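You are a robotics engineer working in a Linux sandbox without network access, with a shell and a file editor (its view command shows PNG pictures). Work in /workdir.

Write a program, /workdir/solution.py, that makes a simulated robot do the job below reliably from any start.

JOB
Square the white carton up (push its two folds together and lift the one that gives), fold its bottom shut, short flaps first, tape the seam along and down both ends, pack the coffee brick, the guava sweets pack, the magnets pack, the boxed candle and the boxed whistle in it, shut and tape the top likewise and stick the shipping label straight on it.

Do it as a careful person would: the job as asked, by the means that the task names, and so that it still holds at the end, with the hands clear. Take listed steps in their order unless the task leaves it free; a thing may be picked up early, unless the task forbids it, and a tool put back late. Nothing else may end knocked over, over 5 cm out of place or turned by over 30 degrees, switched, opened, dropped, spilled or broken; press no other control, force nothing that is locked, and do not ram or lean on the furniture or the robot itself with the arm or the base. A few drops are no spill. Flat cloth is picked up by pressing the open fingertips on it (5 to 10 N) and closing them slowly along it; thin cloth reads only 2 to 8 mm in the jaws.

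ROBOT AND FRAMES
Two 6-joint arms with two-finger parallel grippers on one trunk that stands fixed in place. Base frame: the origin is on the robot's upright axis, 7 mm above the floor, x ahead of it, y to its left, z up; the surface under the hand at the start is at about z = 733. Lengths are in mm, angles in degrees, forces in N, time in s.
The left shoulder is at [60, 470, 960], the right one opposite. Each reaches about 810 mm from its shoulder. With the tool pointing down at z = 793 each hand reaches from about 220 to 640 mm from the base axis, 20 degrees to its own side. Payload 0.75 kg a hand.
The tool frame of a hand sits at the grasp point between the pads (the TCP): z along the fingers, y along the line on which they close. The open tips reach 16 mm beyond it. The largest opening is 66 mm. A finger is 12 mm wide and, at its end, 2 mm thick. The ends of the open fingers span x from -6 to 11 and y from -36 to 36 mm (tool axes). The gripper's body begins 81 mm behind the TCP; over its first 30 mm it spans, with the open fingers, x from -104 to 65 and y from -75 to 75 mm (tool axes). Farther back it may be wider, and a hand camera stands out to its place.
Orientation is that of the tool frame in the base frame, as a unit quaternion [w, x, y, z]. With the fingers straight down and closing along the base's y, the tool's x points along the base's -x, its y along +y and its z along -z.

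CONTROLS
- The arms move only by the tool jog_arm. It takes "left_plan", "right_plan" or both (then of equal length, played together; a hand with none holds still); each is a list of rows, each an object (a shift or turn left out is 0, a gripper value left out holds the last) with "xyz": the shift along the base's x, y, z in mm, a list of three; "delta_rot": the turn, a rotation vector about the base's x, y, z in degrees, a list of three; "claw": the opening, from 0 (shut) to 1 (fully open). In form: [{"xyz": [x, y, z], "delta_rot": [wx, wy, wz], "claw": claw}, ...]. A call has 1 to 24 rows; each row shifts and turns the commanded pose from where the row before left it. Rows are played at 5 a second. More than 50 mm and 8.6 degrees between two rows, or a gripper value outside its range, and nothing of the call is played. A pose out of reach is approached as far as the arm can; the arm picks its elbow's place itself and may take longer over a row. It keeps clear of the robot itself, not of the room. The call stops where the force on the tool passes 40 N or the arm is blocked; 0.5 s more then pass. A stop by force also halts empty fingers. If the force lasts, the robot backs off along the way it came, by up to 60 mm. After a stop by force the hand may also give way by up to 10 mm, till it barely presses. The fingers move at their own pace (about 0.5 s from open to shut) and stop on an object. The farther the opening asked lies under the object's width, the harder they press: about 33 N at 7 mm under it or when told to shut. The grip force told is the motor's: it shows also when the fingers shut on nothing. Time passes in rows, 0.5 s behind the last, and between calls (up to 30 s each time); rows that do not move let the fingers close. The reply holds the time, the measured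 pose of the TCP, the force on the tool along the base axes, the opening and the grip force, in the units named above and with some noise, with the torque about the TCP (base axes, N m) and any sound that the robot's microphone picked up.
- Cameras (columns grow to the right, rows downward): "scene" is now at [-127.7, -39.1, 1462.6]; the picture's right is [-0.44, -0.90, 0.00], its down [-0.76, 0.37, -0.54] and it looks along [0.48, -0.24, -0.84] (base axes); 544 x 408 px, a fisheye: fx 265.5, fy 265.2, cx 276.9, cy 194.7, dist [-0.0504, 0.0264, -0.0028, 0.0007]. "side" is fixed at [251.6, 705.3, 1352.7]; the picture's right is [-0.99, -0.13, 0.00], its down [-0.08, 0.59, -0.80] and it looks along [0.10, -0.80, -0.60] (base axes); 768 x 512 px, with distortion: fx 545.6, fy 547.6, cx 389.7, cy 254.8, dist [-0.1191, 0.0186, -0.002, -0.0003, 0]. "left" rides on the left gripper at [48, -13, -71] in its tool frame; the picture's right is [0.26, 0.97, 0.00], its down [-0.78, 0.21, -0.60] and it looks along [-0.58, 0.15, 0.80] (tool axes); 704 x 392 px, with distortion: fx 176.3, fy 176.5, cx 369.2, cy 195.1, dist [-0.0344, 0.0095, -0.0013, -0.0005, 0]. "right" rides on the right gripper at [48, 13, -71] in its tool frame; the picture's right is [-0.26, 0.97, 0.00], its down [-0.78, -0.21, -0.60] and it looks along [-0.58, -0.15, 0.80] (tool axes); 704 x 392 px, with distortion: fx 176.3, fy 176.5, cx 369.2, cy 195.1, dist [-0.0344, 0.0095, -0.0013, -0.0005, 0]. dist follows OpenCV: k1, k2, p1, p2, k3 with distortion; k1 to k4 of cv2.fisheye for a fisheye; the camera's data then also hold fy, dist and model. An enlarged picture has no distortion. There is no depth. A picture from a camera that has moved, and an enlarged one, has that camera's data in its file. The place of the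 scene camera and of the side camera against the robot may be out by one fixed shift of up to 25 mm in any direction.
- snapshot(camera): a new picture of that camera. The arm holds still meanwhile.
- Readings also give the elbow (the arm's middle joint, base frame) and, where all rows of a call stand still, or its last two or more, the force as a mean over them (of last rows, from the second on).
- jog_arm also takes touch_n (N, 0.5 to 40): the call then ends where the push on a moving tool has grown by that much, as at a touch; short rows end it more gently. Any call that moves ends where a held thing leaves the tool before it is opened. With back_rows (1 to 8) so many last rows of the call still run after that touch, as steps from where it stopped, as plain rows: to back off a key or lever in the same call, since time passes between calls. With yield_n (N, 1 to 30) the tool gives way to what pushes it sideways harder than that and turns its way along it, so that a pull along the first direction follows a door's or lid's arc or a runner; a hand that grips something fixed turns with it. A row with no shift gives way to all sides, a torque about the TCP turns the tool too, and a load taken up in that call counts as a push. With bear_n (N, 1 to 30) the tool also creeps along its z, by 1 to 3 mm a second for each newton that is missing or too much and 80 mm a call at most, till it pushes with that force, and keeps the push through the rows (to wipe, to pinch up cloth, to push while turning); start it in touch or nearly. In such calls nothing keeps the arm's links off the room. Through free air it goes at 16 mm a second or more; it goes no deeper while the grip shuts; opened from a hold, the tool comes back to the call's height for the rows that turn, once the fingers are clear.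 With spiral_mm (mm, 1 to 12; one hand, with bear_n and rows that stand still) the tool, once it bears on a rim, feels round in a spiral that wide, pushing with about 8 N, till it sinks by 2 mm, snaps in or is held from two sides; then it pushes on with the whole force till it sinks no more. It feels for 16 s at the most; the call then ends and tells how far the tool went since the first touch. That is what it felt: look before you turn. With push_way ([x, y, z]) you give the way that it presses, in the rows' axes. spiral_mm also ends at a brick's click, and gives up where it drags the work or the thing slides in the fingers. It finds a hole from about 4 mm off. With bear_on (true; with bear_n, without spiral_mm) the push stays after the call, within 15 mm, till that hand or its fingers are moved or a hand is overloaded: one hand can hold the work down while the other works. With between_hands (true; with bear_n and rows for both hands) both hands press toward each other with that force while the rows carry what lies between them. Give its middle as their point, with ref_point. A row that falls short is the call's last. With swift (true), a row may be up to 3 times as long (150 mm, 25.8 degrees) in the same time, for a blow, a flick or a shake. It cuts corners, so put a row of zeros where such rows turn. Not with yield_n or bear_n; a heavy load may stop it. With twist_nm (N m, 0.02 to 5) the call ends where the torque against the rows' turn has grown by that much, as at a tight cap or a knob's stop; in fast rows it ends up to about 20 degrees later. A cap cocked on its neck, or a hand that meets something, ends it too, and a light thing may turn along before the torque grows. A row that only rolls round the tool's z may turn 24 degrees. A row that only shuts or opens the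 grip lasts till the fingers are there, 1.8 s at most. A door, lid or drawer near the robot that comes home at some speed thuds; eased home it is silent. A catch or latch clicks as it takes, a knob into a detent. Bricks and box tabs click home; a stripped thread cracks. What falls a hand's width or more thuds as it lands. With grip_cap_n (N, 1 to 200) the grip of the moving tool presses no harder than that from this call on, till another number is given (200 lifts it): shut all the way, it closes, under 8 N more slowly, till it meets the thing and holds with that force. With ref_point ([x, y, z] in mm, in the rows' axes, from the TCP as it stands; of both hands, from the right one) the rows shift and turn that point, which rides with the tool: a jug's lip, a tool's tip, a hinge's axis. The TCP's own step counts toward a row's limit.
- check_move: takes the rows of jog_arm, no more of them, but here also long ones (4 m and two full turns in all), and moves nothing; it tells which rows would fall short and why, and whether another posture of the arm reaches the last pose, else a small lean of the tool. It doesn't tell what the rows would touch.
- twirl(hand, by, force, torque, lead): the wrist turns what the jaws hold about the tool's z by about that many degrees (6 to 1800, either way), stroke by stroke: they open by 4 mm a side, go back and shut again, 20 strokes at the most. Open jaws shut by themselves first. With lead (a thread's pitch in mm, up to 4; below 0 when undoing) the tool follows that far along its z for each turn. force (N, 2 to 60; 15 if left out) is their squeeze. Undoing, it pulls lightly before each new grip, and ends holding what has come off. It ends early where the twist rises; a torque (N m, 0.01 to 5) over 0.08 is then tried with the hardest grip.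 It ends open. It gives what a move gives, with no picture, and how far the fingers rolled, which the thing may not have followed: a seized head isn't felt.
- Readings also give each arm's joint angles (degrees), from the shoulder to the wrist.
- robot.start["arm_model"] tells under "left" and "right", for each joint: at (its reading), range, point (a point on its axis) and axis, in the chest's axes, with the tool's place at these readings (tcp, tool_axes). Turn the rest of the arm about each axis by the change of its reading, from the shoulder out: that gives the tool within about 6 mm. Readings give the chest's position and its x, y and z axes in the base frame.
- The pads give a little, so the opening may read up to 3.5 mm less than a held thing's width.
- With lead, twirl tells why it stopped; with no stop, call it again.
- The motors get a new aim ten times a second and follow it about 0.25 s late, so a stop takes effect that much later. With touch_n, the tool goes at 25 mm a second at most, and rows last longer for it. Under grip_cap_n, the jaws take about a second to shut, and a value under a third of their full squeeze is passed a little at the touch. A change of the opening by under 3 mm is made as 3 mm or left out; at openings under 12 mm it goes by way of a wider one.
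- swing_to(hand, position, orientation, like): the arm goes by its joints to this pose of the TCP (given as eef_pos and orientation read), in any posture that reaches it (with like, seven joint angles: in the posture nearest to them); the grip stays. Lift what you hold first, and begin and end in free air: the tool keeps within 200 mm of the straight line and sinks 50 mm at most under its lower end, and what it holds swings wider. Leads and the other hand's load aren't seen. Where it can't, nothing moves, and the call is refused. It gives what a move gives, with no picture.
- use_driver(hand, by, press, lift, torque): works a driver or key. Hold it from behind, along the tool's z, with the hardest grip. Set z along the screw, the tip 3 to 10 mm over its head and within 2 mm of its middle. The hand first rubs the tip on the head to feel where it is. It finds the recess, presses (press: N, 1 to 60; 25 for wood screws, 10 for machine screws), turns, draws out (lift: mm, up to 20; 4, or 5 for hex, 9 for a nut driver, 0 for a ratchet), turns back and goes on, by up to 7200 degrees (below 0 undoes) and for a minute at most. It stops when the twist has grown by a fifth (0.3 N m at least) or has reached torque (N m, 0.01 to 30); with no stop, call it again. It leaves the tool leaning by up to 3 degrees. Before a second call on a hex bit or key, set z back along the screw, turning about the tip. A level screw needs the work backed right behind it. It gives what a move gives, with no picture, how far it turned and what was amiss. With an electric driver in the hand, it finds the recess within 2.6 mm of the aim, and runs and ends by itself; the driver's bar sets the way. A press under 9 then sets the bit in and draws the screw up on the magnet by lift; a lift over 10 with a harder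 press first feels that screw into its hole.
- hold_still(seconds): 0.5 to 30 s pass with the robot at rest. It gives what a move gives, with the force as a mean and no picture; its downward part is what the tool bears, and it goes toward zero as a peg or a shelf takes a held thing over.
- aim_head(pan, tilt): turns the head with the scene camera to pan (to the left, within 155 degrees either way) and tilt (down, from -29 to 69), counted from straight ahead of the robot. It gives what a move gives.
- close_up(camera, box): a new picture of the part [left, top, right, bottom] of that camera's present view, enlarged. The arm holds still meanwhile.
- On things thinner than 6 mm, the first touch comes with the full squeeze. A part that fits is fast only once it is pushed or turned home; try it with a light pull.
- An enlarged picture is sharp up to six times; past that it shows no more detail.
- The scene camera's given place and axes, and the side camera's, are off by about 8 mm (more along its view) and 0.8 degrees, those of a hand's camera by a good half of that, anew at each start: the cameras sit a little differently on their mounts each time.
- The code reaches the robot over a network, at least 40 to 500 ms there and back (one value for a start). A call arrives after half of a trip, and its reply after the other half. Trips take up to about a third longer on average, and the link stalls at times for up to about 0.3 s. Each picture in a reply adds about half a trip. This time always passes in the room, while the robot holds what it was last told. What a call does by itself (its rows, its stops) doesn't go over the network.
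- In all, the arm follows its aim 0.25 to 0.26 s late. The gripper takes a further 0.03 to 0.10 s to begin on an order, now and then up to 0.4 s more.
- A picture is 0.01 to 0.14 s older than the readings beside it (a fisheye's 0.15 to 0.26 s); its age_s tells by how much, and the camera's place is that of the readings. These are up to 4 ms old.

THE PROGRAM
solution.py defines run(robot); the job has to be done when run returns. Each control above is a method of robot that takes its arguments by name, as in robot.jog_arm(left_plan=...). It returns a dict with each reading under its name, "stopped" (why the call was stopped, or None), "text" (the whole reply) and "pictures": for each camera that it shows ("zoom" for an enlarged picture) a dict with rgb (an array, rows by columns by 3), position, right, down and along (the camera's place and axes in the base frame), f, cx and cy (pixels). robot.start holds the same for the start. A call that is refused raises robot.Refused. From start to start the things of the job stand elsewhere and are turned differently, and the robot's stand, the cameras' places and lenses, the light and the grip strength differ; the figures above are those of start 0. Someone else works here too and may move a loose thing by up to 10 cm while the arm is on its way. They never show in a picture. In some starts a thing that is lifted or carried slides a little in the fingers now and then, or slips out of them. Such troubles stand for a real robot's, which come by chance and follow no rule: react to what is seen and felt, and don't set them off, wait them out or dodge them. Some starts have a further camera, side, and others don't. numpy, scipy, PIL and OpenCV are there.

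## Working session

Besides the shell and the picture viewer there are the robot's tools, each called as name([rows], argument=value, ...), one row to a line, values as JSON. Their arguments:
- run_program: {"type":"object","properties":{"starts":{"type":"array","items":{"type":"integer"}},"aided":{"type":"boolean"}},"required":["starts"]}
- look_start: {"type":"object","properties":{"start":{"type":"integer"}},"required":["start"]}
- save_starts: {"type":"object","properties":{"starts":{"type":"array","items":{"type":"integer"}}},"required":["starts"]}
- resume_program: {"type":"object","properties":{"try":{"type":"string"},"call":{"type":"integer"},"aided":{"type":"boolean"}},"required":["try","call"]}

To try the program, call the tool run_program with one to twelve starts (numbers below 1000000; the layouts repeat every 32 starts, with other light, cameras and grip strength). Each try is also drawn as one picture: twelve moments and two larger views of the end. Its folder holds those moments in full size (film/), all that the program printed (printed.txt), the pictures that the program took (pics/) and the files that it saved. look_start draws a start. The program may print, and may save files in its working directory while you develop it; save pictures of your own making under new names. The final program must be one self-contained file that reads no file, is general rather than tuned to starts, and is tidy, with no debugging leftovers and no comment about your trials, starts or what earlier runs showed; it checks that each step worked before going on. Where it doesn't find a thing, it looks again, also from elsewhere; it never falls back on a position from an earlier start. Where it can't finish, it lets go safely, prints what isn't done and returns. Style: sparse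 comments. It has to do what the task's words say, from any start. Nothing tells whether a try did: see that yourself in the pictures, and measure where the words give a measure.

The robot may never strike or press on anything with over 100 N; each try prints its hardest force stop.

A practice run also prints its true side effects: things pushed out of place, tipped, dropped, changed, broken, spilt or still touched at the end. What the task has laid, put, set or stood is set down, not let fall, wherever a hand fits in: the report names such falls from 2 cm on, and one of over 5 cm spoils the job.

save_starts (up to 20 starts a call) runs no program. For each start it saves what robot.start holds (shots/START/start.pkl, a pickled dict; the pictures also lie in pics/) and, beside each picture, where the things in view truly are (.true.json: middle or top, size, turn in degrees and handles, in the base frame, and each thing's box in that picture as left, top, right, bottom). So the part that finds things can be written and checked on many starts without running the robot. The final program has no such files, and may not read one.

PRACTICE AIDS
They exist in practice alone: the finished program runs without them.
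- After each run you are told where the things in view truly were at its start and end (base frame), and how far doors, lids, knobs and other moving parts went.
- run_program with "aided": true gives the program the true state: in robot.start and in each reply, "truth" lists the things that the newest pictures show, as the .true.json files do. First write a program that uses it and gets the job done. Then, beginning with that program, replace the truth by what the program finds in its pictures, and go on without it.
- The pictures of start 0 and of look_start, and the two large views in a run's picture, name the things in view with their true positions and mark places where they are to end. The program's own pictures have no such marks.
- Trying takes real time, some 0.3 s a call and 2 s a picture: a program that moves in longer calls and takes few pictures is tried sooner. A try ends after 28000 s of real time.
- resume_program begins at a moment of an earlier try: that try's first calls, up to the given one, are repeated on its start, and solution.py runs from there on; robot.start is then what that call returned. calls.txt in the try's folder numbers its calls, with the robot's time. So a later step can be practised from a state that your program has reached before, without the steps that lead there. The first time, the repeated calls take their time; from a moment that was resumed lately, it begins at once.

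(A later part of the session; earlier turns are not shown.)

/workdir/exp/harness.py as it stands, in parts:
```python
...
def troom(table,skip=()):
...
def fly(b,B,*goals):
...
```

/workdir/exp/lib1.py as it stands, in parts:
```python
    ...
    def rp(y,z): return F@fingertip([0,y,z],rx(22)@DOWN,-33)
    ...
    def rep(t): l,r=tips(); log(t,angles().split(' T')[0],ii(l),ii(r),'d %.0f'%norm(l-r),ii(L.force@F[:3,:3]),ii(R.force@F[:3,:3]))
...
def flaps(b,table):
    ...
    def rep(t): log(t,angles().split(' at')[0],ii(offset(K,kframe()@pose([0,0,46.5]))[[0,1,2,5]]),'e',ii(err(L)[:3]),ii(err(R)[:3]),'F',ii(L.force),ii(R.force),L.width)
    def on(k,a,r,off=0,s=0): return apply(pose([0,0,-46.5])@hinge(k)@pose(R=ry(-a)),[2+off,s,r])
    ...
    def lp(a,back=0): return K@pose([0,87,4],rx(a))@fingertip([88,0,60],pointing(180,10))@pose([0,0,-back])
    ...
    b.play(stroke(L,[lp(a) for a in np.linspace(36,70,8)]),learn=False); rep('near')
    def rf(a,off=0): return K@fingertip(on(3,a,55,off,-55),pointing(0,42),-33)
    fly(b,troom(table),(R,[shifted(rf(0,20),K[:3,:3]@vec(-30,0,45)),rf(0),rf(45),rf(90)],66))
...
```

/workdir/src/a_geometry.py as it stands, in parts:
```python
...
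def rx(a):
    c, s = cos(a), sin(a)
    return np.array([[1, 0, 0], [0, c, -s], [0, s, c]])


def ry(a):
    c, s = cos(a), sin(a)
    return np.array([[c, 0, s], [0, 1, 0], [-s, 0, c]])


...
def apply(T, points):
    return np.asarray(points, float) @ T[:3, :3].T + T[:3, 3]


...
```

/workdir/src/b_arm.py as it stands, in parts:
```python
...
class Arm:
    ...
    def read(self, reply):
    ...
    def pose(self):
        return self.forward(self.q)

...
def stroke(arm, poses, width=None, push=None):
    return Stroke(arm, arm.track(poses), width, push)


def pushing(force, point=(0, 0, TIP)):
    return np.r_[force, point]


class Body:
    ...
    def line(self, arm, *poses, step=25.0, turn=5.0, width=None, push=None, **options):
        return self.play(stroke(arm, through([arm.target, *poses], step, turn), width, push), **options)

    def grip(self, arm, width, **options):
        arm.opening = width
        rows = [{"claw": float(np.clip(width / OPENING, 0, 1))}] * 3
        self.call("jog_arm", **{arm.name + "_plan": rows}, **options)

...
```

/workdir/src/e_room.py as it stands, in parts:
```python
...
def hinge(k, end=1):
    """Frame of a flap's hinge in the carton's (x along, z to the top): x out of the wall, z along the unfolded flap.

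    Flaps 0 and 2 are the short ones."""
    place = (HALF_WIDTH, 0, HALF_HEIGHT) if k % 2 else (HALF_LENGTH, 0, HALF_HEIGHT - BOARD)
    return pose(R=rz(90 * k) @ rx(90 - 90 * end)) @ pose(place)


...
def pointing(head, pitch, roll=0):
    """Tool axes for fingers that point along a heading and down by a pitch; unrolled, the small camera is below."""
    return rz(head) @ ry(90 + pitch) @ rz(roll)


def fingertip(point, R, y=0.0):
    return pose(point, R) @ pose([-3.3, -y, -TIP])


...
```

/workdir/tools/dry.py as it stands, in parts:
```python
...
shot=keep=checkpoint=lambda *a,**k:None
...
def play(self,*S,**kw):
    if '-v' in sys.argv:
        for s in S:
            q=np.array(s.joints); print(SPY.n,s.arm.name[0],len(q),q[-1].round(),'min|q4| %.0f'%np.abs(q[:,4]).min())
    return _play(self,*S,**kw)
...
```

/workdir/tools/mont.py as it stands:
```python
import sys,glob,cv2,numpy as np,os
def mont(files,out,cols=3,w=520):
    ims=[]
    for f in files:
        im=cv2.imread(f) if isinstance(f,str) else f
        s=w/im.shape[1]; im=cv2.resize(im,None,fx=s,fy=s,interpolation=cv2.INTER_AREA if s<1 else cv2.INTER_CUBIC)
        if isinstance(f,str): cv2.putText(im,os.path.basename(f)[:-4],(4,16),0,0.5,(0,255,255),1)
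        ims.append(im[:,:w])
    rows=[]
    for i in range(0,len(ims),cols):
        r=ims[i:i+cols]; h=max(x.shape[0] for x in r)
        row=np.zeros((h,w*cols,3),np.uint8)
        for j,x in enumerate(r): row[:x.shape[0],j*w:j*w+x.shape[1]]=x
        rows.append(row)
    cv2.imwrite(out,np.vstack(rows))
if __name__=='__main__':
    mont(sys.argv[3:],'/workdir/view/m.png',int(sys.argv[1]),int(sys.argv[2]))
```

```bash
cd /workdir && cat src/a_geometry.py src/b_arm.py
```

```text
"""Square up, tape, pack, close and label a carton with two soft arms. Units: mm, degrees, N."""
import itertools

import cv2
import numpy as np
from scipy.ndimage import map_coordinates
from scipy.optimize import least_squares
from scipy.spatial.transform import Rotation

# ---------------------------------------------------------------- geometry

X, Y, Z = np.eye(3)
DOWN = np.diag([-1.0, 1.0, -1.0])
norm = np.linalg.norm


class Failed(Exception):
    pass


def vec(*values):
    return np.array(values, float)


def unit(v):
    return np.asarray(v, float) / norm(v)


def sin(a):
    return np.sin(np.radians(a))


def cos(a):
    return np.cos(np.radians(a))


def atan2(y, x):
    return np.degrees(np.arctan2(y, x))


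def acos(c):
    return np.degrees(np.arccos(np.clip(c, -1, 1)))


def wrap(a, period=360):
    return (a + period / 2) % period - period / 2


def rx(a):
    c, s = cos(a), sin(a)
    return np.array([[1, 0, 0], [0, c, -s], [0, s, c]])


def ry(a):
    c, s = cos(a), sin(a)
    return np.array([[c, 0, s], [0, 1, 0], [-s, 0, c]])


def rz(a):
    c, s = cos(a), sin(a)
    return np.array([[c, -s, 0], [s, c, 0], [0, 0, 1]])


def rot(w):
    return cv2.Rodrigues(np.radians(np.asarray(w, float)))[0]


def rotvec(R):
    return Rotation.from_matrix(R).as_rotvec(degrees=True)


def pose(p=(0, 0, 0), R=None):
    T = np.eye(4)
    T[:3, 3] = p
    if R is not None:
        T[:3, :3] = R
    return T


def inv(T):
    return pose(-T[:3, :3].T @ T[:3, 3], T[:3, :3].T)


def apply(T, points):
    return np.asarray(points, float) @ T[:3, :3].T + T[:3, 3]


def shifted(T, d):
    return pose(T[:3, 3] + d, T[:3, :3])


def nudged(T, x):
    return pose(T[:3, 3] + x[:3], rot(x[3:6]) @ T[:3, :3])


def offset(A, B):
    """The shift and turn that nudge pose A to pose B."""
    return np.r_[B[:3, 3] - A[:3, 3], rotvec(B[:3, :3] @ A[:3, :3].T)]


def axes(z, y):
    z = unit(z)
    x = unit(np.cross(y, z))
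    return np.stack([x, np.cross(z, x), z], 1)


def heading(v):
    return atan2(v[1], v[0])


def between(A, B, step=25.0, turn=5.0):
    d = offset(A, B)
    n = int(max(norm(d[:3]) / step, norm(d[3:]) / turn)) + 1
    return [nudged(A, d * (i + 1) / n) for i in range(n)]


def through(poses, step=25.0, turn=5.0):
    return [T for A, B in zip(poses, poses[1:]) for T in between(A, B, step, turn)]


def box_corners(size):
    return np.array(list(itertools.product((-0.5, 0.5), repeat=3))) * size
# ---------------------------------------------------------------- arms

ELBOW = vec(59.55, 0, 300)
UPPER_ARM, FOREARM, HAND = norm(ELBOW), 300.0, 199.7
REACH = 594.0
JOINT_MIN = vec(-170, -100, 8, -171, -101, -171)
JOINT_MAX = vec(170, 67, 174, 171, 122, 171)
DEAD_BAND = vec(0.16, 0.97, 0.42, 0.12, 0.2, 0.15)
STIFFNESS = vec(2.5, 4.5, 4.0, 1.2, 1.5, 0.4)  # N m per degree
TIP = 16.0
OPENING = 66.0


class Arm:
    """Kinematics of one arm. Poses and joints are true ones; the motors read them `error` short."""

    held = np.zeros((0, 4))
    opening = OPENING
    strain = 0

    def __init__(self, name, reply):
        self.name = name
        self.side = 1 if name == "left" else -1
        self.shoulder = vec(60, 470 * self.side, 960)
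        self.error = np.zeros(6)
        self.mount = np.zeros(6)
        self.lean = np.zeros(6)
        self.load = None
        self.read(reply)
        self.command = self.forward(self.q + self.sag(self.q))
        self.aim = self.q

    def read(self, reply):
        w, x, y, z = reply[self.name + "_orientation"]
        self.read_pose = pose(reply[self.name + "_eef_pos"], Rotation.from_quat([x, y, z, w]).as_matrix())
        q = np.delete(reply[self.name + "_joint angles"], 2)
        J = self.jacobian(q)[:3]
        miss = self.read_pose[:3, 3] - self.forward(q)[:3, 3]
        self.read_q = q + J.T @ np.linalg.solve(J @ J.T + np.eye(3), miss)
        self.width = reply[self.name + "_gripper_width"]
        self.force = np.array(reply[self.name + "_force"])

    @property
    def q(self):
        return self.read_q + self.error

    @property
    def pose(self):
        return self.forward(self.q)

    @property
    def target(self):
        return self.forward(self.aim)

    def chain(self, q):
        s = -self.side
        waist = rz(s * q[0])
        elbow = self.shoulder + waist @ ry(q[1]) @ ELBOW
        forearm = waist @ ry(q[1] + q[2]) @ rz(s * q[3])
        wrist = elbow + FOREARM * forearm[:, 2]
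        R = forearm @ ry(q[4]) @ rz(s * q[5])
        return waist, elbow, forearm, wrist, pose(wrist + HAND * R[:, 2], R)

    def forward(self, q):
        return self.chain(q)[4]

    def jacobian(self, q):
        """Shift (mm) and turn (degrees) of the tool for one degree of each joint."""
        waist, elbow, forearm, wrist, T = self.chain(q)
        s = -self.side
        about = np.array([s * Z, waist[:, 1], waist[:, 1], s * forearm[:, 2], forearm[:, 1], s * T[:3, 2]])
        levers = T[:3, 3] - np.array([self.shoulder, self.shoulder, elbow, wrist, wrist, wrist])
        return np.c_[np.radians(np.cross(about, levers)), about].T

    def postures(self, T):
        s = -self.side
        w = T[:3, 3] - HAND * T[:3, 2] - self.shoulder
        d = norm(w)
        if d > REACH:
            return []
        slope = atan2(np.hypot(w[0], w[1]), w[2])
        lift = acos((UPPER_ARM**2 + d * d - FOREARM**2) / (2 * UPPER_ARM * d))
        drop = acos((FOREARM**2 + d * d - UPPER_ARM**2) / (2 * FOREARM * d))
        shoulder = slope - lift - atan2(ELBOW[0], ELBOW[2])
        M = (rz(heading(w)) @ ry(slope + drop)).T @ T[:3, :3]
        found = [vec(s * heading(w), shoulder, slope + drop - shoulder, s * atan2(k * M[1, 2], k * M[0, 2]),
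                     k * acos(M[2, 2]), s * atan2(k * M[2, 1], -k * M[2, 0])) for k in (1, -1)]
        return [q for q in found if np.all(q - self.error > JOINT_MIN) and np.all(q - self.error < JOINT_MAX)]

    def track(self, poses, q=None):
        """Joints along a path of poses, or None where the arm cannot follow it."""
        q = self.aim if q is None else q
        path = []
        for T in poses:
            near = [p for p in self.postures(T) if np.abs(p - q).max() < 40 and p[4] * np.sign(q[4]) > 6]
            if not near:
                return None
            q = near[0]
            path.append(q)
        return path

    def sag(self, q):
        """How far the joints have to be sent on to bear the arm's own weight."""
        waist, elbow, _, wrist, T = self.chain(q)
        out = np.diff([self.shoulder, elbow, wrist, T[:3, 3]], axis=0) @ waist[:, 0] / 300
        lift = self.jacobian(q)[2]
        return vec(0, out @ [-0.9, -0.8, -0.15], out @ [0, -0.35, -0.2], 0.125 * lift[3], 0.065 * lift[4],
                   -0.25 * self.side * T[2, 1])

    def give(self, q, force, point=(0, 0, 0)):
        """How far the joints yield to a force that acts at a point of the tool."""
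        lever = self.forward(q)[:3, :3] @ point
        J = self.jacobian(q)
        return (np.degrees(J[:3]).T @ force + J[3:].T @ np.cross(lever, force)) / 1000 / STIFFNESS

    def order(self, q, push):
        """The pose to command so that the joints come to q in spite of friction, load and push."""
        strain = np.zeros(6)
        if self.load is not None:
            strain += self.give(q, self.load[0] * Z, self.load[1])
        if push is not None:
            strain += self.give(q, push[:3], push[3:])
        self.lean = np.clip(self.lean + (q + strain - self.aim - self.strain) / (0.1 if push is None else 0.2), -1, 1)
        self.aim, self.strain = q, strain
        return self.forward(q - self.error + self.sag(q) + strain + DEAD_BAND * self.lean)

    def learn(self, gain=0.7):
        """A miss in free air tells that the robot's commanded pose is not quite where it is taken to be."""
        self.command = nudged(self.command, gain * offset(self.target, self.pose))


class Stroke:
    """Joints for each row of a move, with the opening (mm) and the push (force, tool point) to go with them."""

    def __init__(self, arm, joints, width=None, push=None):
        if joints is None:
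            raise Failed(f"the {arm.name} arm does not reach")
        self.arm, self.joints = arm, list(joints)
        self.widths = None if width is None else np.broadcast_to(width, len(self.joints))
        self.pushes = None if push is None else np.broadcast_to(push, (len(self.joints), 6))

    def order(self, i):
        i = min(i, len(self.joints) - 1)
        T = self.arm.order(self.joints[i], None if self.pushes is None else self.pushes[i])
        return T, None if self.widths is None else self.widths[i]


def stroke(arm, poses, width=None, push=None):
    return Stroke(arm, arm.track(poses), width, push)


def pushing(force, point=(0, 0, TIP)):
    return np.r_[force, point]


class Body:
    """The robot with its two arms and its cameras."""

    def __init__(self, robot):
        self.robot = robot
        self.left, self.right = self.arms = Arm("left", robot.start), Arm("right", robot.start)
        self.head_error = np.zeros(6)
        self.views = {name: Picture(data) for name, data in robot.start["pictures"].items()}
        self.on_tool = {arm.name: inv(arm.read_pose) @ self.views[arm.name].pose for arm in self.arms}

    def other(self, arm):
        return self.right if arm is self.left else self.left

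    def call(self, control, **arguments):
        reply = getattr(self.robot, control)(**arguments)
        if "left_eef_pos" in reply:
            for arm in self.arms:
                arm.read(reply)
        return reply

    def play(self, *strokes, learn=True, **options):
        """Plays strokes together. Returns why the robot stopped early, or None."""
        orders = []
        last = [s.arm.command for s in strokes]
        for i in range(max(len(s.joints) for s in strokes)):
            goals = [s.order(i) for s in strokes]
            steps = [offset(A, B) for A, (B, _) in zip(last, goals)]
            n = int(max(max(norm(d[:3]) / 48, norm(d[3:]) / 8.4) for d in steps)) + 1
            orders += [[(nudged(A, d * (k + 1) / n), w) for A, d, (_, w) in zip(last, steps, goals)] for k in range(n)]
            last = [B for B, _ in goals]
        orders.append(orders[-1])
        for first in range(0, len(orders), 24):
            plans = {s.arm.name + "_plan": [self.row(s.arm, *both[k]) for both in orders[first:first + 24]]
                     for k, s in enumerate(strokes)}
            reply = self.call("jog_arm", **plans, **options)
            stopped = reply["stopped"] or ("out of reach" if "out of reach" in reply["text"] else None)
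            if stopped:
                for s in strokes:
                    s.arm.command, s.arm.aim = s.arm.read_pose, s.arm.q
                return stopped
        for s in strokes:
            if learn and s.pushes is None:
                s.arm.learn()
        return None

    @staticmethod
    def row(arm, T, width):
        d = offset(arm.command, T)
        arm.command = T
        row = {"xyz": d[:3].tolist(), "delta_rot": d[3:].tolist()}
        if width is not None:
            arm.opening = width
            row["claw"] = float(np.clip(width / OPENING, 0, 1))
        return row

    def swing(self, arm, q):
        """Takes the wrist through its straight position, which rows cannot do."""
        T = arm.command = arm.order(q, None)
        x, y, z, w = Rotation.from_matrix(T[:3, :3]).as_quat()
        return self.call("swing_to", hand=arm.name, position=T[:3, 3].tolist(), orientation=[w, x, y, z],
                         like=np.insert(q - arm.error, 2, 0).tolist())["stopped"]

    def settle(self, *arms, within=1.5, tries=4):
        for _ in range(tries):
            off = [a for a in arms if norm(offset(a.pose, a.target) * [1, 1, 1, 2, 2, 2]) > within]
            if not off:
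                break
            self.play(*[Stroke(a, [a.aim]) for a in off])

    def line(self, arm, *poses, step=25.0, turn=5.0, width=None, push=None, **options):
        return self.play(stroke(arm, through([arm.target, *poses], step, turn), width, push), **options)

    def grip(self, arm, width, **options):
        arm.opening = width
        rows = [{"claw": float(np.clip(width / OPENING, 0, 1))}] * 3
        self.call("jog_arm", **{arm.name + "_plan": rows}, **options)

    def placed(self, camera, picture):
        """Puts a picture's camera where it truly is."""
        if camera == "scene":
            picture.pose = nudged(picture.read_pose, self.head_error)
        else:
            arm = getattr(self, camera)
            picture.read_q = arm.read_q
            picture.pose = arm.pose @ nudged(self.on_tool[camera], arm.mount)
        return picture

    def snapshot(self, camera):
        self.views[camera] = Picture(self.call("snapshot", camera=camera)["pictures"][camera])
        return self.placed(camera, self.views[camera].copy())

    def close_up(self, camera, points):
        """An enlarged picture that holds these points."""
        view = self.placed(camera, self.views[camera].copy())
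        size = vec(*view.rgb.shape[1::-1])
        uv = np.clip(view.project(points), 0, size)
        half = np.maximum(np.ptp(uv, axis=0) / 2, size / 12)
        middle = np.clip((uv.min(0) + uv.max(0)) / 2, half, size - half)
        box = [int(v) for v in np.r_[middle - half, middle + half]]
        return self.placed(camera, Picture(self.call("close_up", camera=camera, box=box)["pictures"]["zoom"]))
```

```bash
cd /workdir && cat src/e_room.py exp/harness.py exp/e25.py; cat tools/build.py tools/dry.py tools/last.sh
```

```text
# ---------------------------------------------------------------- shapes and free paths

FINGER = np.array([(3.3 - 3.3 * k + s * (2.5 + 13.5 * k), 1 + 15 * k, 14 - 64 * k, 2.2 + 8.3 * k)
                   for k in (0, 0.1, 0.22, 0.38, 0.56, 0.77, 1) for s in (-1, 1)] + [(-9, 17, -68, 12), (9, 17, -68, 12)])
PALM = np.array([(0, y, -90, 19) for y in (-62, -38, -13, 13, 38, 62)]
                + [(-12, 0, -115, 33), (-52, 0, -128, 18), (-89, 0, -119, 30), (0, 0, -160, 36), (0, 0, -200, 40)])
LENS = np.array([(53, -13, -85, 13), (32, -8, -88, 9)])
PLATFORM = (pose([-80, 0, 783]), vec(500, 1400, 100))


def hand_spheres(arm, width):
    finger = FINGER + [0, width / 2, 0, 0]
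    return np.vstack([finger, finger * [1, -1, 1, 1], PALM, LENS * [1, arm.side, 1, 1], arm.held])


def arm_spheres(arm, q, width):
    """Centres and radii of spheres that cover the arm, its hand and what it holds."""
    _, elbow, _, wrist, T = arm.chain(q)
    hand = hand_spheres(arm, width)
    links = np.vstack([np.linspace(wrist, elbow, 8)[1:], np.linspace(elbow, arm.shoulder, 6)[1:4]])
    return np.vstack([apply(T, hand[:, :3]), links]), np.r_[hand[:, 3], [38] * 4, [50] * 6]


def gaps(centres, radii, boxes):
    """Distance of each box (pose, size) from each sphere."""
    frames, sizes = np.array([b[0] for b in boxes]), np.array([b[1] for b in boxes])
    d = np.abs((centres - frames[:, None, :3, 3]) @ frames[:, :3, :3]) - sizes[:, None] / 2
    return norm(np.maximum(d, 0), axis=2) + np.minimum(d.max(2), 0) - radii


def gap_between(a, b):
    return (norm(a[0][:, None] - b[0], axis=2) - a[1][:, None] - b[1]).min()


HALF_LENGTH, HALF_WIDTH, HALF_HEIGHT, FLAP, BOARD = 122.0, 87.0, 50.5, 86.5, 4.0


def hinge(k, end=1):
    """Frame of a flap's hinge in the carton's (x along, z to the top): x out of the wall, z along the unfolded flap.

    Flaps 0 and 2 are the short ones."""
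    place = (HALF_WIDTH, 0, HALF_HEIGHT) if k % 2 else (HALF_LENGTH, 0, HALF_HEIGHT - BOARD)
    return pose(R=rz(90 * k) @ rx(90 - 90 * end)) @ pose(place)


def carton_boxes(C, upper=(0, 0, 0, 0), lower=(0, 0, 0, 0)):
    boxes = []
    for k in range(4):
        span = 2 * (HALF_LENGTH if k % 2 else HALF_WIDTH) - BOARD
        boxes.append((C @ hinge(k) @ pose([0, 0, -hinge(k)[2, 3]]), vec(BOARD, span + 2 * BOARD, 2 * HALF_HEIGHT)))
        for end, folds in ((1, upper), (-1, lower)):
            boxes.append((C @ hinge(k, end) @ pose(R=ry(-folds[k])) @ pose([0, 0, FLAP / 2]), vec(BOARD, span, FLAP)))
    return boxes


def pointing(head, pitch, roll=0):
    """Tool axes for fingers that point along a heading and down by a pitch; unrolled, the small camera is below."""
    return rz(head) @ ry(90 + pitch) @ rz(roll)


def fingertip(point, R, y=0.0):
    return pose(point, R) @ pose([-3.3, -y, -TIP])


def joint_distance(a, b):
    return norm((a - b) * vec(1.3, 1.3, 1.2, 0.8, 0.8, 0.7))


def within_limits(arm, q):
    return np.all(q - arm.error > JOINT_MIN) and np.all(q - arm.error < JOINT_MAX)


def free_path(arm, goal, boxes, other, width, margin=25.0):
    """Corners of a path by the joints that keeps clear of the boxes and of the other arm's spheres."""

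    def clearance(q):
        spheres = arm_spheres(arm, q, width)
        return min(gaps(*spheres, boxes).min(), gap_between(spheres, other))

    def clear(a, b):
        line = joint_line(a, b, 2)
        return all(clearance(q) > min(margin, *[c - 3 + joint_distance(q, end) for end, c in ends])
                   for k in (3, 1, 2, 0) for q in line[k::4])

    def near(q):
        if random.random() < 0.5:
            return q + random.normal(size=6) * vec(15, 12, 15, 30, 25, 30) + random.random() * (PARKED - q) * [0.5, 1, 1, 0, 0, 0]
        T = arm.forward(q)
        away = random.uniform(0, 130) * Z - random.uniform(0, 110) * T[:3, 2] + random.normal(size=3) * 12
        return (arm.track(between(T, shifted(T, away)), q) or [q])[-1]

    random = np.random.default_rng(0)
    ends = [(q, clearance(q)) for q in (arm.aim, goal)]
    trees = [[arm.aim]], [[goal]]
    for k in range(500):
        mine, theirs = trees[k % 2], trees[1 - k % 2]
        path = mine[random.integers(len(mine))]
        q = near(path[-1]) if k else arm.aim
        if k and not (within_limits(arm, q) and abs(q[4]) > 20 and arm.postures(arm.forward(q)) and clear(path[-1], q)):
            continue
        mine.append(path + [q])
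        for rest in sorted(theirs, key=lambda p: joint_distance(p[-1], q))[:3]:
            if clear(q, rest[-1]):
                found, corners = (mine[-1] + rest[::-1])[::1 - 2 * (k % 2)], []
                while len(found) > 1:
                    found = found[next(i for i in range(len(found) - 1, 0, -1) if i == 1 or clear(found[0], found[i])):]
                    corners.append(found[0])
                return corners
    return None


def travel(body, boxes, *goals):
    """Takes arms to (arm, joints, opening) through free air, together where they do not meet."""
    for order in (goals, goals[::-1]):
        at = {a: (a.aim, a.width) for a in body.arms}
        strokes = []
        for arm, goal, width in order:
            widest = max(arm.width, width or 0)
            corners = free_path(arm, goal, boxes, arm_spheres(body.other(arm), *at[body.other(arm)]), widest)
            if corners is None:
                break
            rows = [q for a, b in zip([arm.aim] + corners, corners) for q in joint_line(a, b, 6.5) + [b]]
            late = np.linspace(-1, 2, len(rows)) > 0
            strokes.append(Stroke(arm, rows, None if width is None else np.where(late, width, arm.opening)))
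            at[arm] = goal, widest
        else:
            break
    else:
        raise Failed("no free way for the " + " and ".join(g[0].name for g in goals) + " arm")
    flips = any(s.arm.aim[4] * q[4] < 0 for s in strokes for q in s.joints)
    if len(strokes) == 2 and not flips and all(
            gap_between(*[arm_spheres(s.arm, s.joints[min(i, len(s.joints) - 1)], OPENING) for s in strokes]) > 50
            for i in range(max(len(s.joints) for s in strokes))):
        return body.play(*strokes)
    for s in strokes:
        bends = [np.sign(q[4]) * (abs(q[4]) > 14 or q is s.joints[-1]) for q in s.joints]
        for bend, rows in itertools.groupby(range(len(bends)), bends.__getitem__):
            rows = list(rows)
            stopped = bend * s.arm.aim[4] < 0 and body.swing(s.arm, s.joints[rows[0]])
            if bend and not stopped:
                stopped = body.play(Stroke(s.arm, [s.joints[i] for i in rows], None if s.widths is None else s.widths[rows]))
            if stopped:
                return stopped
    return None


def entry(arm, poses):
    """Joints at the first of these poses from which the arm can follow them all, or None."""
    path = [poses[0]] + through(poses)
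    tracks = [np.array(t) for t in (arm.track(path, q) for q in arm.postures(poses[0])) if t is not None]

    def cost(t):
        return joint_distance(t[0], arm.aim) + 20 * max(0, np.abs(t[:, [3, 5]]).max() - 155)

    return min(tracks, key=cost)[0] if tracks else None


def ease(arm, joints, boxes, width, others=(), touching=()):
    """Scores a path: clear of boxes, the other arm's spheres, the joints' limits and the straight wrist.

    The fingertips may meet the `touching` boxes."""
    clear = 15.0
    for q in joints[np.unique(np.linspace(0, len(joints) - 1, 7).astype(int))]:
        centres, radii = arm_spheres(arm, q, width)
        clear = min(clear, gaps(centres, radii, boxes).min(), *[gap_between((centres, radii), o) - 5 for o in others])
        if touching:
            clear = min(clear, gaps(centres[radii > 8], radii[radii > 8], touching).min())
    read = joints - arm.error
    room = np.minimum(read - JOINT_MIN - [0, 0, 35, 0, 0, 0], JOINT_MAX - read).min()
    straight = np.abs(joints[:, 4]).min()
    return (clear + 0.6 * min(room - 12, 0) + 0.6 * min(straight - 22, 0) - 3 * (joints[0, 4] * arm.aim[4] < 0)
            - 0.01 * joint_distance(joints[0], arm.aim))


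def easiest(arm, plan, choices, *surroundings, **more):
    """The choice of arguments for which plan() gives the easiest poses, and the joints to begin with."""
    found = []
    for choice in itertools.product(*choices):
        poses = plan(*choice)
        for q in arm.postures(poses[0]):
            joints = arm.track([poses[0]] + through(poses, 50, 12), q)
            if joints:
                found.append((ease(arm, np.array(joints), *surroundings, **more), choice, q))
    if not found:
        raise Failed(f"the {arm.name} arm does not reach")
    score, choice, q = max(found, key=lambda f: f[0])
    log("easiest", arm.name, choice, score, ii(q))
    return choice, q


# ================= development harness
import pickle, io, base64, zlib, time, traceback, json
np.set_printoptions(precision=1,suppress=True,linewidth=220)
_LOG=[]; _PICS=[]; _TRACE=[]
def ii(v): return '('+' '.join('%d'%round(x) for x in v)+')'
def _fmt(a):
    if isinstance(a,(float,np.floating)): return '%.2f'%a
    return str(a)
def log(*a): _LOG.append('%d t%.0f '%(SPY.n,SPY.t)+' '.join(map(_fmt,a)))
class Spy:
    def __init__(s,robot,n=0):
        s._r=robot; s.start=robot.start; s.Refused=robot.Refused; s.n=n; s.T={}; s.fresh=set(); s.t=robot.start.get('time_s',0); s.note(robot.start)
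    def note(s,r):
        if r.get('truth'): s.fresh={t['name'].replace('white carton ','') for t in r['truth']}
        for t in r.get('truth') or []: s.T[t['name'].replace('white carton ','')]=t
    def __getattr__(s,k):
        if k.startswith('__'): raise AttributeError(k)
        def f(**kw):
            r=getattr(s._r,k)(**kw); s.n+=1; s.note(r); s.t=r.get('time_s',s.t); s.last=r
            _TRACE.append((s.n,k,{a:b for a,b in r.items() if a not in('pictures','text')},kw))
            if k not in('snapshot','close_up'):
                x=[l for l in r['text'].split('\n') if not l.startswith(('left_','right_','chest','head','time','left joints','right joints','stops so far'))]
                if x: log('TEXT',x)
            return r
        return f
class _P(pickle.Pickler):
    def persistent_id(s,o):
        if isinstance(o,Spy): return '@spy'
        if isinstance(o,type) and globals().get(o.__name__) is o and o.__module__==__name__: return o.__name__
class _U(pickle.Unpickler):
    def persistent_load(s,n): return SPY if n=='@spy' else globals()[n]
def dumps(o):
    f=io.BytesIO(); _P(f).dump(o); return zlib.compress(f.getvalue(),3)
def loads(b): return _U(io.BytesIO(zlib.decompress(b))).load()
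def checkpoint(name,state):
    SPY.hold_still(seconds=.5); slim(state[0])
    open('ck_%s_%d.pkl'%(name,SPY.n),'wb').write(dumps((state,SPY.T))); log('CHECKPOINT',name,'real %.0f'%(time.time()-_T0))
def keep(name,*o): open('kp_%04d_%s.pkl'%(SPY.n,name),'wb').write(dumps((o,{k:SPY.T[k] for k in SPY.fresh})))
def shot(b,name,cam='side',at=None,size=300):
    if cam=='side':
        if at is None: rgb=SPY.snapshot(camera='side')['pictures']['side']['rgb']
        else:
            v=b.views['side']; uv=np.clip(v.project(box_corners([size*.6]*3)+at),0,[768,512])
            rgb=SPY.close_up(camera='side',box=[int(x) for x in np.r_[uv.min(0),uv.max(0)]])['pictures']['zoom']['rgb']
    else: rgb=(b.snapshot(cam) if at is None else b.close_up(cam,box_corners([size*.6]*3)+at)).rgb
    cv2.imwrite('v_%04d_%s.jpg'%(SPY.n,name),np.array(rgb,np.uint8)[...,::-1])
def angles():
    n=['right wall']+[a+' '+b+' flap' for b in('bottom','top') for a in('left','right','front','back')]
    v=['%d'%round(SPY.T[k]['now'])+('' if k in SPY.fresh else '?') if k in SPY.T else '-' for k in n]
    c=SPY.T.get('white carton',{})
    v[0]=next(('%.0f'%(SPY.T[k]['now'] if k!='back wall' else 180-SPY.T[k]['now']) for k in('right wall','left wall','back wall') if k in SPY.fresh),v[0])
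    return 'W%s B[%s] T[%s] at %s y%s t%s%s'%(v[0],' '.join(v[1:5]),' '.join(v[5:]),c.get('centre'),c.get('yaw'),c.get('tilt'),'' if 'white carton' in SPY.fresh else '?')
def run(robot):
    global SPY,_T0
    _T0=time.time(); SPY=Spy(robot,RESUME[1] if RESUME else 0); state=None
    if RESUME:
        state,T=loads(base64.b64decode(RESUME[0])); SPY.T={**T,**SPY.T}
    try: main(SPY,state)
    except Exception:
        log('|'.join(l.strip()[:110] for l in traceback.format_exc().split('\n')[3:] if l.strip()[:1] not in '~^').replace('File "solution.py",','\n')); print(traceback.format_exc().strip().split('\n')[-1])
    log('END real %.0f'%(time.time()-_T0))
    open('log.txt','w').write('\n'.join(_LOG)+'\n'); pickle.dump(_TRACE,open('trace.pkl','wb'))
def goto(b,*pairs,width=None):
    S=[]
    for a,T in pairs:
        P=a.postures(T)
        if not P: raise Failed(f'{a.name} no posture {T}')
        q=min(P,key=lambda q:np.abs(q-a.aim).sum()+1000*(q[4]*a.aim[4]<0)); S.append(Stroke(a,joint_line(a.aim,q),width))
    return b.play(*S)
def err(a): return offset(a.target,a.pose)
def slim(b):
    for v in b.views.values(): v.rgb=np.zeros_like(v.rgb); v.data=dict(v.data,rgb=v.rgb)
def begin(robot):
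    b=Body(robot); table,scenes=calibrate(b); keep('scenes',scenes,table); b.snapshot('scene'); slim(b); checkpoint('cal',(b,table)); return b,table
def gun(R,tag=''):
    g=SPY.T['red tape gun']; h=g.get('handles',[g['centre']])[0]
    log(tag,'gun' if 'red tape gun' in SPY.fresh else 'gun?',apply(inv(R.pose),g['centre']),apply(inv(R.pose),h),'w',R.width,'err',err(R),'F',R.force,*[(k,SPY.T[k]) for k in SPY.fresh if 'tape' in k and 'gun' not in k])
def tipat(F,side,p,t,cam_up=False,roll=0,x=3):
    return F@pose(p,rx(-side*t)@rz(-side*90+180*cam_up)@DOWN@rz(roll))@pose([-x,0,-TIP])
def both(b,A,B,step=15,pushes=(None,None),**kw):
    L,R=b.arms; n=max(len(between(L.target,A,step)),len(between(R.target,B,step)))
    return b.play(*[stroke(a,[nudged(a.target,offset(a.target,T)*(i+1)/n) for i in range(n)],push=p) for a,T,p in((L,A,pushes[0]),(R,B,pushes[1]))],**kw)
def branch(a,poses):
    P=[q for q in a.postures(poses[0]) if a.track(through(poses) or poses,q) is not None]
    if not P: raise Failed(f'{a.name} no branch {[len(a.postures(T)) for T in poses]}')
    return min(P,key=lambda q:np.abs(q-a.aim).sum())
def enter(b,*pairs,width=None):
    return b.play(*[Stroke(a,joint_line(a.aim,branch(a,P)),width) for a,P in pairs])
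def tframe():
    """carton frame from truth: x=left, y=back, z=top"""
    T={k:SPY.T[k] for k in (SPY.fresh if sum('wall' in k or 'flap' in k for k in SPY.fresh)>3 else SPY.T)}; A,B=[],[]
    w=next((T[k]['now'] if k!='back wall' else 180-T[k]['now'] for k in('right wall','left wall','back wall') if k in T),SPY.T['right wall']['now'])
    mid={'left':vec(122,0,0),'right':vec(-122,0,0),'back':vec(-85*cos(w),1.7+85*sin(w),0),'front':vec(85*cos(w),-1.7-85*sin(w),0)}
    for n,m in mid.items():
        k=n+' wall' if n!='front' else 'white carton'; h=46.6 if n in('left','right') else 50.6
        if k in T: A.append(m); B.append(T[k]['centre'])
        for e,s in(('top',1),('bottom',-1)):
            if f'{n} {e} flap' in T: A.append(m+s*h*Z); B.append(T[f'{n} {e} flap']['pivot'])
    A,B=np.array(A),np.array(B); Rm=Rotation.align_vectors(B-B.mean(0),A-A.mean(0))[0].as_matrix()
    return pose(B.mean(0)-Rm@A.mean(0),Rm)
def report(b,t):
    C=tframe(); log(t,angles().split(' at')[0],ii(C[:3,3]),'h%.0f z%s'%(heading(C[:3,0]),ii(np.degrees(np.arcsin(C[2,:3])))),'e',ii(err(b.left)[:3]),ii(err(b.right)[:3]),'F',ii(b.left.force),ii(b.right.force))
def kframe():
    C=tframe(); h=heading(C[:3,0]); return pose(C[:3,3],rz(135+wrap(h-135,180)))
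def troom(table,skip=()):
    B=[(pose([600,0,table-50]),vec(1200,2000,100)),PLATFORM]
    for n,t in SPY.T.items():
        if n in skip: continue
        if n in('coffee brick','guava sweets pack','magnets pack','boxed candle','boxed whistle','label feeder','red tape gun'): B.append((pose(t['centre'],rz(t['yaw'])),vec(*t['size'])))
    if 'carton' not in skip:
        g=lambda e,o:[SPY.T.get(f'{n} {e} flap',{}).get('now',0) for n in o]
        B+=carton_boxes(tframe(),g('top',('left','back','right','front')),g('bottom',('left','front','right','back')))
    return B
def fly(b,B,*goals):
    G=[]
    for a,P,w in goals:
        q=entry(a,P) if isinstance(P,list) else P
        if q is None: raise Failed(f'{a.name} no entry {[len(a.postures(T)) for T in P]}')
        G.append((a,q,w))
    for a,q,w in G:
        g=gaps(*arm_spheres(a,q,max(w or 0,a.width)),B); i=np.unravel_index(g.argmin(),g.shape)
        if g.min()<5: log('TIGHT',a.name,g.min(),'box',B[i[0]][1],'sphere',i[1],q)
    r=travel(b,B,*G)
    for a,q,w in G:
        if np.abs(a.q-q).max()>6: raise Failed(f'POSTURE OFF {a.name} {a.q} {q}')
    return r
def main(robot,st):
    b,table=st; L,R=b.arms
    K=flaps(b,table)
    checkpoint('shut',(b,table,K))
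import sys,glob,base64,re
src='\n\n'.join(open(f).read() for f in sorted(glob.glob('/workdir/src/*.py')))
res='None'
if len(sys.argv)>2:
    f=sorted(glob.glob(f'/workdir/runs/{sys.argv[2]+("" if "start" in sys.argv[2] else "*")}/ck_{sys.argv[3]}_*.pkl'))[0]; n=int(re.findall(r'_(\d+).pkl',f)[0])
    res='(%r,%d)'%(base64.b64encode(open(f,'rb').read()).decode(),n); print('resume',f.split('/')[3],n,len(res))
out=src+open('/workdir/exp/harness.py').read()+open('/workdir/exp/lib1.py').read()+open(f'/workdir/exp/{sys.argv[1]}.py').read()+'\nRESUME='+res+'\n'
compile(out,'solution.py','exec'); open('/workdir/solution.py','w').write(out)
# runs solution.py's main from its checkpoint on a robot that follows perfectly
import sys,traceback
G={'__name__':'__main__'}
G=globals()
exec(compile(open('/workdir/solution.py').read(),'solution.py','exec'),G)
class Fake:
    n=0;t=0;fresh=set();Refused=KeyError
    def __getattr__(s,k): return lambda **kw:{'stopped':None}
SPY=Fake(); state,SPY.T=loads(base64.b64decode(RESUME[0]))
def _call(self,control,**kw):
    SPY.n+=1
    for a in self.arms:
        a.read_q=a.aim-a.error; a.read_pose=a.forward(a.read_q); a.width=a.opening
    return {'stopped':None,'text':''}
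Body.call=_call
Body.snapshot=lambda s,c: s.placed(c,s.views[c].copy())
Body.close_up=lambda s,c,p: s.placed(c,s.views[c].copy())
shot=keep=checkpoint=lambda *a,**k:None
_play=Body.play
def play(self,*S,**kw):
    if '-v' in sys.argv:
        for s in S:
            q=np.array(s.joints); print(SPY.n,s.arm.name[0],len(q),q[-1].round(),'min|q4| %.0f'%np.abs(q[:,4]).min())
    return _play(self,*S,**kw)
Body.play=play
try: main(SPY,state); print('dry ok',SPY.n,'calls',*[l for l in _LOG if 'TIGHT' in l or 'choose' in l or 'easiest' in l],sep='\n ')
except Exception:
    print(''.join(l[:200] for l in traceback.format_exc().splitlines(True)[3:] if l.strip()[:1] not in '~^')); print(_LOG[-2:]); open('/workdir/solution.py','w').write('def run(robot): print("dry run failed")\nraise SystemExit\n(')
#!/bin/bash
# usage: last.sh [cols] [w] [rundir-prefix]
d=$(ls -d /workdir/runs/${3:-*} | tail -1); echo $d; cut -c1-260 $d/log.txt
rm -f /workdir/view/m.png; ls $d/v_*.jpg >/dev/null 2>&1 && python3 /workdir/tools/mont.py ${1:-4} ${2:-450} $d/v_*.jpg
```

```bash
cd /workdir && python3 - <<'E'
s=open('exp/lib1.py').read()
i=s.index("    def rf(a,off=0)")
s=s[:i]+'''    def rp(a,back=0): return K@pose([0,-87,4],rx(-a))@fingertip([-88,0,60],pointing(0,10))@pose([0,0,-back])
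    fly(b,troom(table),(R,[rp(0,70),rp(0),rp(35),rp(70)],50))
    b.line(R,rp(0),step=12); b.grip(R,0); rep('R pinched')
    b.play(stroke(R,[rp(a) for a in np.linspace(0,70,14)]),learn=False); rep('far')
    b.play(stroke(L,[lp(a) for a in np.linspace(70,45,5)]),learn=False); b.grip(L,20); b.line(L,lp(45,70),step=12); rep('L off'); shot(b,'o','scene',mid,400)
    def lh(a,off=0): return K@fingertip(on(1,a,53,off,-60),pointing(180,58),-33)
    fly(b,B+cb(90,35,90,70),(L,[lh(30,25),lh(30),lh(60),lh(90)],66))
    b.line(L,lh(30,5),step=10); b.play(stroke(L,[lh(a) for a in np.linspace(30,68,8)]),learn=False); rep('L on')
    b.grip(R,14); b.line(R,rp(70,70),step=12); rep('R off')
    b.play(stroke(L,[lh(a) for a in np.linspace(68,90,5)],push=pushing(-12*Z))); rep('shut'); shot(b,'s','scene',mid,400)
    return K
'''
open('exp/lib1.py','w').write(s)
E
python3 tools/build.py e25 056_start22 up && python3 tools/dry.py -v | tail -16; python3 -c "
exec(open('src/a_geometry.py').read()); exec(open('src/b_arm.py').read()); exec(open('src/e_room.py').read())
print(apply(pose([0,0,-46.5])@hinge(1)@pose(R=ry(-90)),[2,-60,53]), pointing(180,58).round(2))"
```

```text
resume 056_start22 86 27443
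12 l 8 [ 40.  31. 113. -50. -61.  97.] min|q4| 50
13 r 10 [ 24.  40.  51. -18.  19.  36.] min|q4| 19
15 r 15 [   8.   54.   49. -102.  -97.   75.] min|q4| 18
16 r 6 [  15.   53.   54. -100.  -89.   73.] min|q4| 89
18 r 14 [ 14.  42.  90. -88. -83. -22.] min|q4| 82
19 l 5 [ 43.  24. 116. -48. -53.  74.] min|q4| 53
21 l 6 [ 36.  16. 128. -54. -59.  74.] min|q4| 54
22 l 20 [ 30.   4.  98. -25. -15.  18.] min|q4| 15
24 l 17 [ 55.  25.  76.  12.  49. -24.] min|q4| 19
25 l 3 [ 53.  26.  76.  14.  49. -26.] min|q4| 49
26 l 8 [ 50.  29.  75.  17.  46. -31.] min|q4| 46
28 r 6 [  6.  41.  91. -94. -89. -22.] min|q4| 84
29 l 5 [ 49.  31.  77.  18.  44. -33.] min|q4| 44
dry ok
 30
 calls
[60. 34.  6.] [[ 0.85 -0.   -0.53]
 [-0.   -1.    0.  ]
 [-0.53  0.   -0.85]]
```

resume_program(try="056_start22", call=86, aided=true)

```text
start 22: the program ran to its end; ended at 285 s after 35 calls; force stops 0; side effects: order carton back bottom is still touched; order carton front bottom is still touched; picture: runs/060_start22/film.png
truly, at the start (base frame, mm): white carton middle [428.0, -30.0, 738.0], turned -93.0 degrees; coffee brick middle [273.0, 204.0, 754.0], turned -102.0 degrees; white carton inside top [383.0, -27.0, 824.0], turned -93.0 degrees; guava sweets pack middle [392.0, 288.0, 751.0], turned 140.0 degrees; magnets pack middle [436.0, 171.0, 748.0], turned 114.0 degrees; boxed candle middle [539.0, 291.0, 755.0], turned -97.0 degrees; boxed whistle middle [613.0, 75.0, 753.0], turned -148.0 degrees; shipping label middle [666.0, -241.0, 811.0], turned -82.0 degrees; white carton back wall middle [420.0, -199.0, 747.0], turned to 178.0 degrees (shut 90.0, open 0.0); white carton back bottom flap middle [326.0, -195.0, 747.0], turned to 0.0 degrees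 (shut 90.0, open 0.0); white carton back top flap middle [514.0, -204.0, 747.0], turned to 0.0 degrees (shut 90.0, open 0.0); white carton front bottom flap middle [334.0, -25.0, 738.0], turned to 0.0 degrees (shut 90.0, open 0.0); white carton left wall middle [430.0, 6.0, 744.0], turned to 2.0 degrees (shut 90.0, open 0.0); white carton left bottom flap middle [340.0, 10.0, 744.0], turned to 0.0 degrees (shut 90.0, open 0.0); white carton front top flap middle [522.0, -34.0, 738.0], turned to 0.0 degrees (shut 90.0, open 0.0); white carton left top flap middle [519.0, 1.0, 744.0], turned to 0.0 degrees (shut 90.0, open 0.0)
truly, at the end (base frame, mm): white carton middle [327.0, -94.0, 872.0], turned -73.0 degrees; coffee brick middle [273.0, 204.0, 754.0], turned -102.0 degrees; white carton inside top [409.0, -69.0, 917.0], turned -73.0 degrees; guava sweets pack middle [392.0, 288.0, 751.0], turned 140.0 degrees; magnets pack middle [436.0, 171.0, 748.0], turned 114.0 degrees; boxed candle middle [539.0, 291.0, 755.0], turned -97.0 degrees; boxed whistle middle [623.0, 80.0, 753.0], turned -139.0 degrees; shipping label middle [666.0, -241.0, 811.0], turned -82.0 degrees; white carton left bottom flap middle [386.0, 3.0, 919.0], turned to 90.0 degrees (shut 90.0, open 0.0); white carton front bottom flap middle [368.0, -81.0, 923.0], turned to 90.1 degrees (shut 90.0, open 0.0); white carton back bottom flap middle [453.0, -62.0, 923.0], turned to 90.3 degrees (shut 90.0, open 0.0); white carton left wall middle [375.0, 45.0, 872.0], turned to 87.7 degrees (shut 90.0, open 0.0); white carton right wall middle [446.0, -188.0, 872.0], turned to 87.7 degrees (shut 90.0, open 0.0); white carton right bottom flap middle [435.0, -146.0, 919.0], turned to 90.0 degrees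 (shut 90.0, open 0.0); white carton back wall middle [494.0, -49.0, 872.0], turned to 92.3 degrees (shut 90.0, open 0.0); white carton left top flap middle [375.0, 45.0, 782.0], turned to 0.1 degrees (shut 90.0, open 0.0)
truly, parts that move: white carton back wall turns from 90 (shut) to 0 (open) degrees: 178 at the start, 92 to 178 on the way, 92.3 at the end; white carton back bottom flap turns from 90 (shut) to 0 (open) degrees: 0 at the start, -1.5 to 90.3 on the way, 90.3 at the end; white carton back top flap turns from 90 (shut) to 0 (open) degrees: 0 at the start, -0.2 to 1.7 on the way, -0.2 at the end; white carton front bottom flap turns from 90 (shut) to 0 (open) degrees: 0 at the start, -2.5 to 90.1 on the way, 90.1 at the end; white carton left wall turns from 90 (shut) to 0 (open) degrees: 2 at the start, 2 to 88 on the way, 87.7 at the end; white carton left bottom flap turns from 90 (shut) to 0 (open) degrees: 0 at the start, 0 to 91.2 on the way, 90 at the end; white carton front top flap turns from 90 (shut) to 0 (open) degrees: 0 at the start, 0 to 1 on the way, 0.8 at the end; white carton left top flap turns from 90 (shut) to 0 (open) degrees: 0 at the start, 0 to 0.1 on the way, 0.1 at the end
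```

```bash
cd /workdir && tools/last.sh 3 500
```

```text
/workdir/runs/060_start22
94 t218 pinched W85 B[44 0 -2 0] T[0 0 1? 0?] (4 1 0 -1) e (1 0 0) (-1 1 -1) F (-1 3 2) (8 5 2) 2.50
95 t223 right W87 B[44 128 0 -1] T[0? 0 1? 1] (2 8 0 1) e (0 -1 0) (-1 4 7) F (-2 3 3) (2 3 6) 2.50
96 t226 over W88 B[44 99 0 -1] T[0 0? 1? 1] (1 5 0 -1) e (0 0 0) (0 -1 0) F (-2 2 2) (1 0 2) 2.30
97 t230 left W88 B[91 100 0 -1] T[0 0? 1? 2] (2 5 0 -1) e (1 0 0) (3 2 12) F (-1 2 1) (2 0 11) 2.30
98 t232 near W88 B[91 100 32 -1] T[0 0? 1? 2] (2 6 0 -1) e (0 -1 3) (3 2 12) F (-4 3 2) (3 2 10) 2.80
100 t235 out W88 B[88 82 32 -1] T[0 0? 1 2?] (1 4 0 -1) e (0 -1 3) (0 1 0) F (-3 3 2) (-1 -1 -4) 2.50
101 t238 near W88 B[89 87 66 -1] T[0 0? 1 2?] (-2 3 0 -1) e (0 0 3) (0 1 0) F (-2 3 4) (-1 -1 -4) 2.80
106 t251 R pinched W88 B[89 88 67 0] T[0 0? 1 0?] (-2 3 0 -2) e (0 0 2) (1 -1 -6) F (-3 3 3) (11 2 0) 2.50
107 t255 far W88 B[89 89 68 67] T[0 0 1? 0?] (-6 1 0 -3) e (-2 -2 1) (2 -2 2) F (-3 0 2) (4 2 2) 2.50
110 t261 L off W88 B[89 89 39 67] T[0 0 1? 0?] (-6 1 0 -3) e (-1 0 0) (1 -2 2) F (4 -3 -4) (2 0 2) 20.50
116 t277 L on W88 B[89 89 61 68] T[0 0 1? 0?] (-5 0 0 -3) e (-4 -3 7) (2 -3 0) F (-3 0 8) (3 0 2) 66.00
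118 t281 R off W88 B[89 89 61 68] T[0 0 1? 0?] (-3 1 0 -3) e (-2 -3 7) (0 0 1) F (-2 0 8) (-3 0 -1) 66.00
119 t283 shut W88 B[90 90 90 90] T[0 0 1? 0?] (0 2 0 -3) e (-3 1 1) (0 0 1) F (0 -1 22) (-3 0 -1) 65.10
121 t285 CHECKPOINT shut real 101
121 t285 END real 101
```

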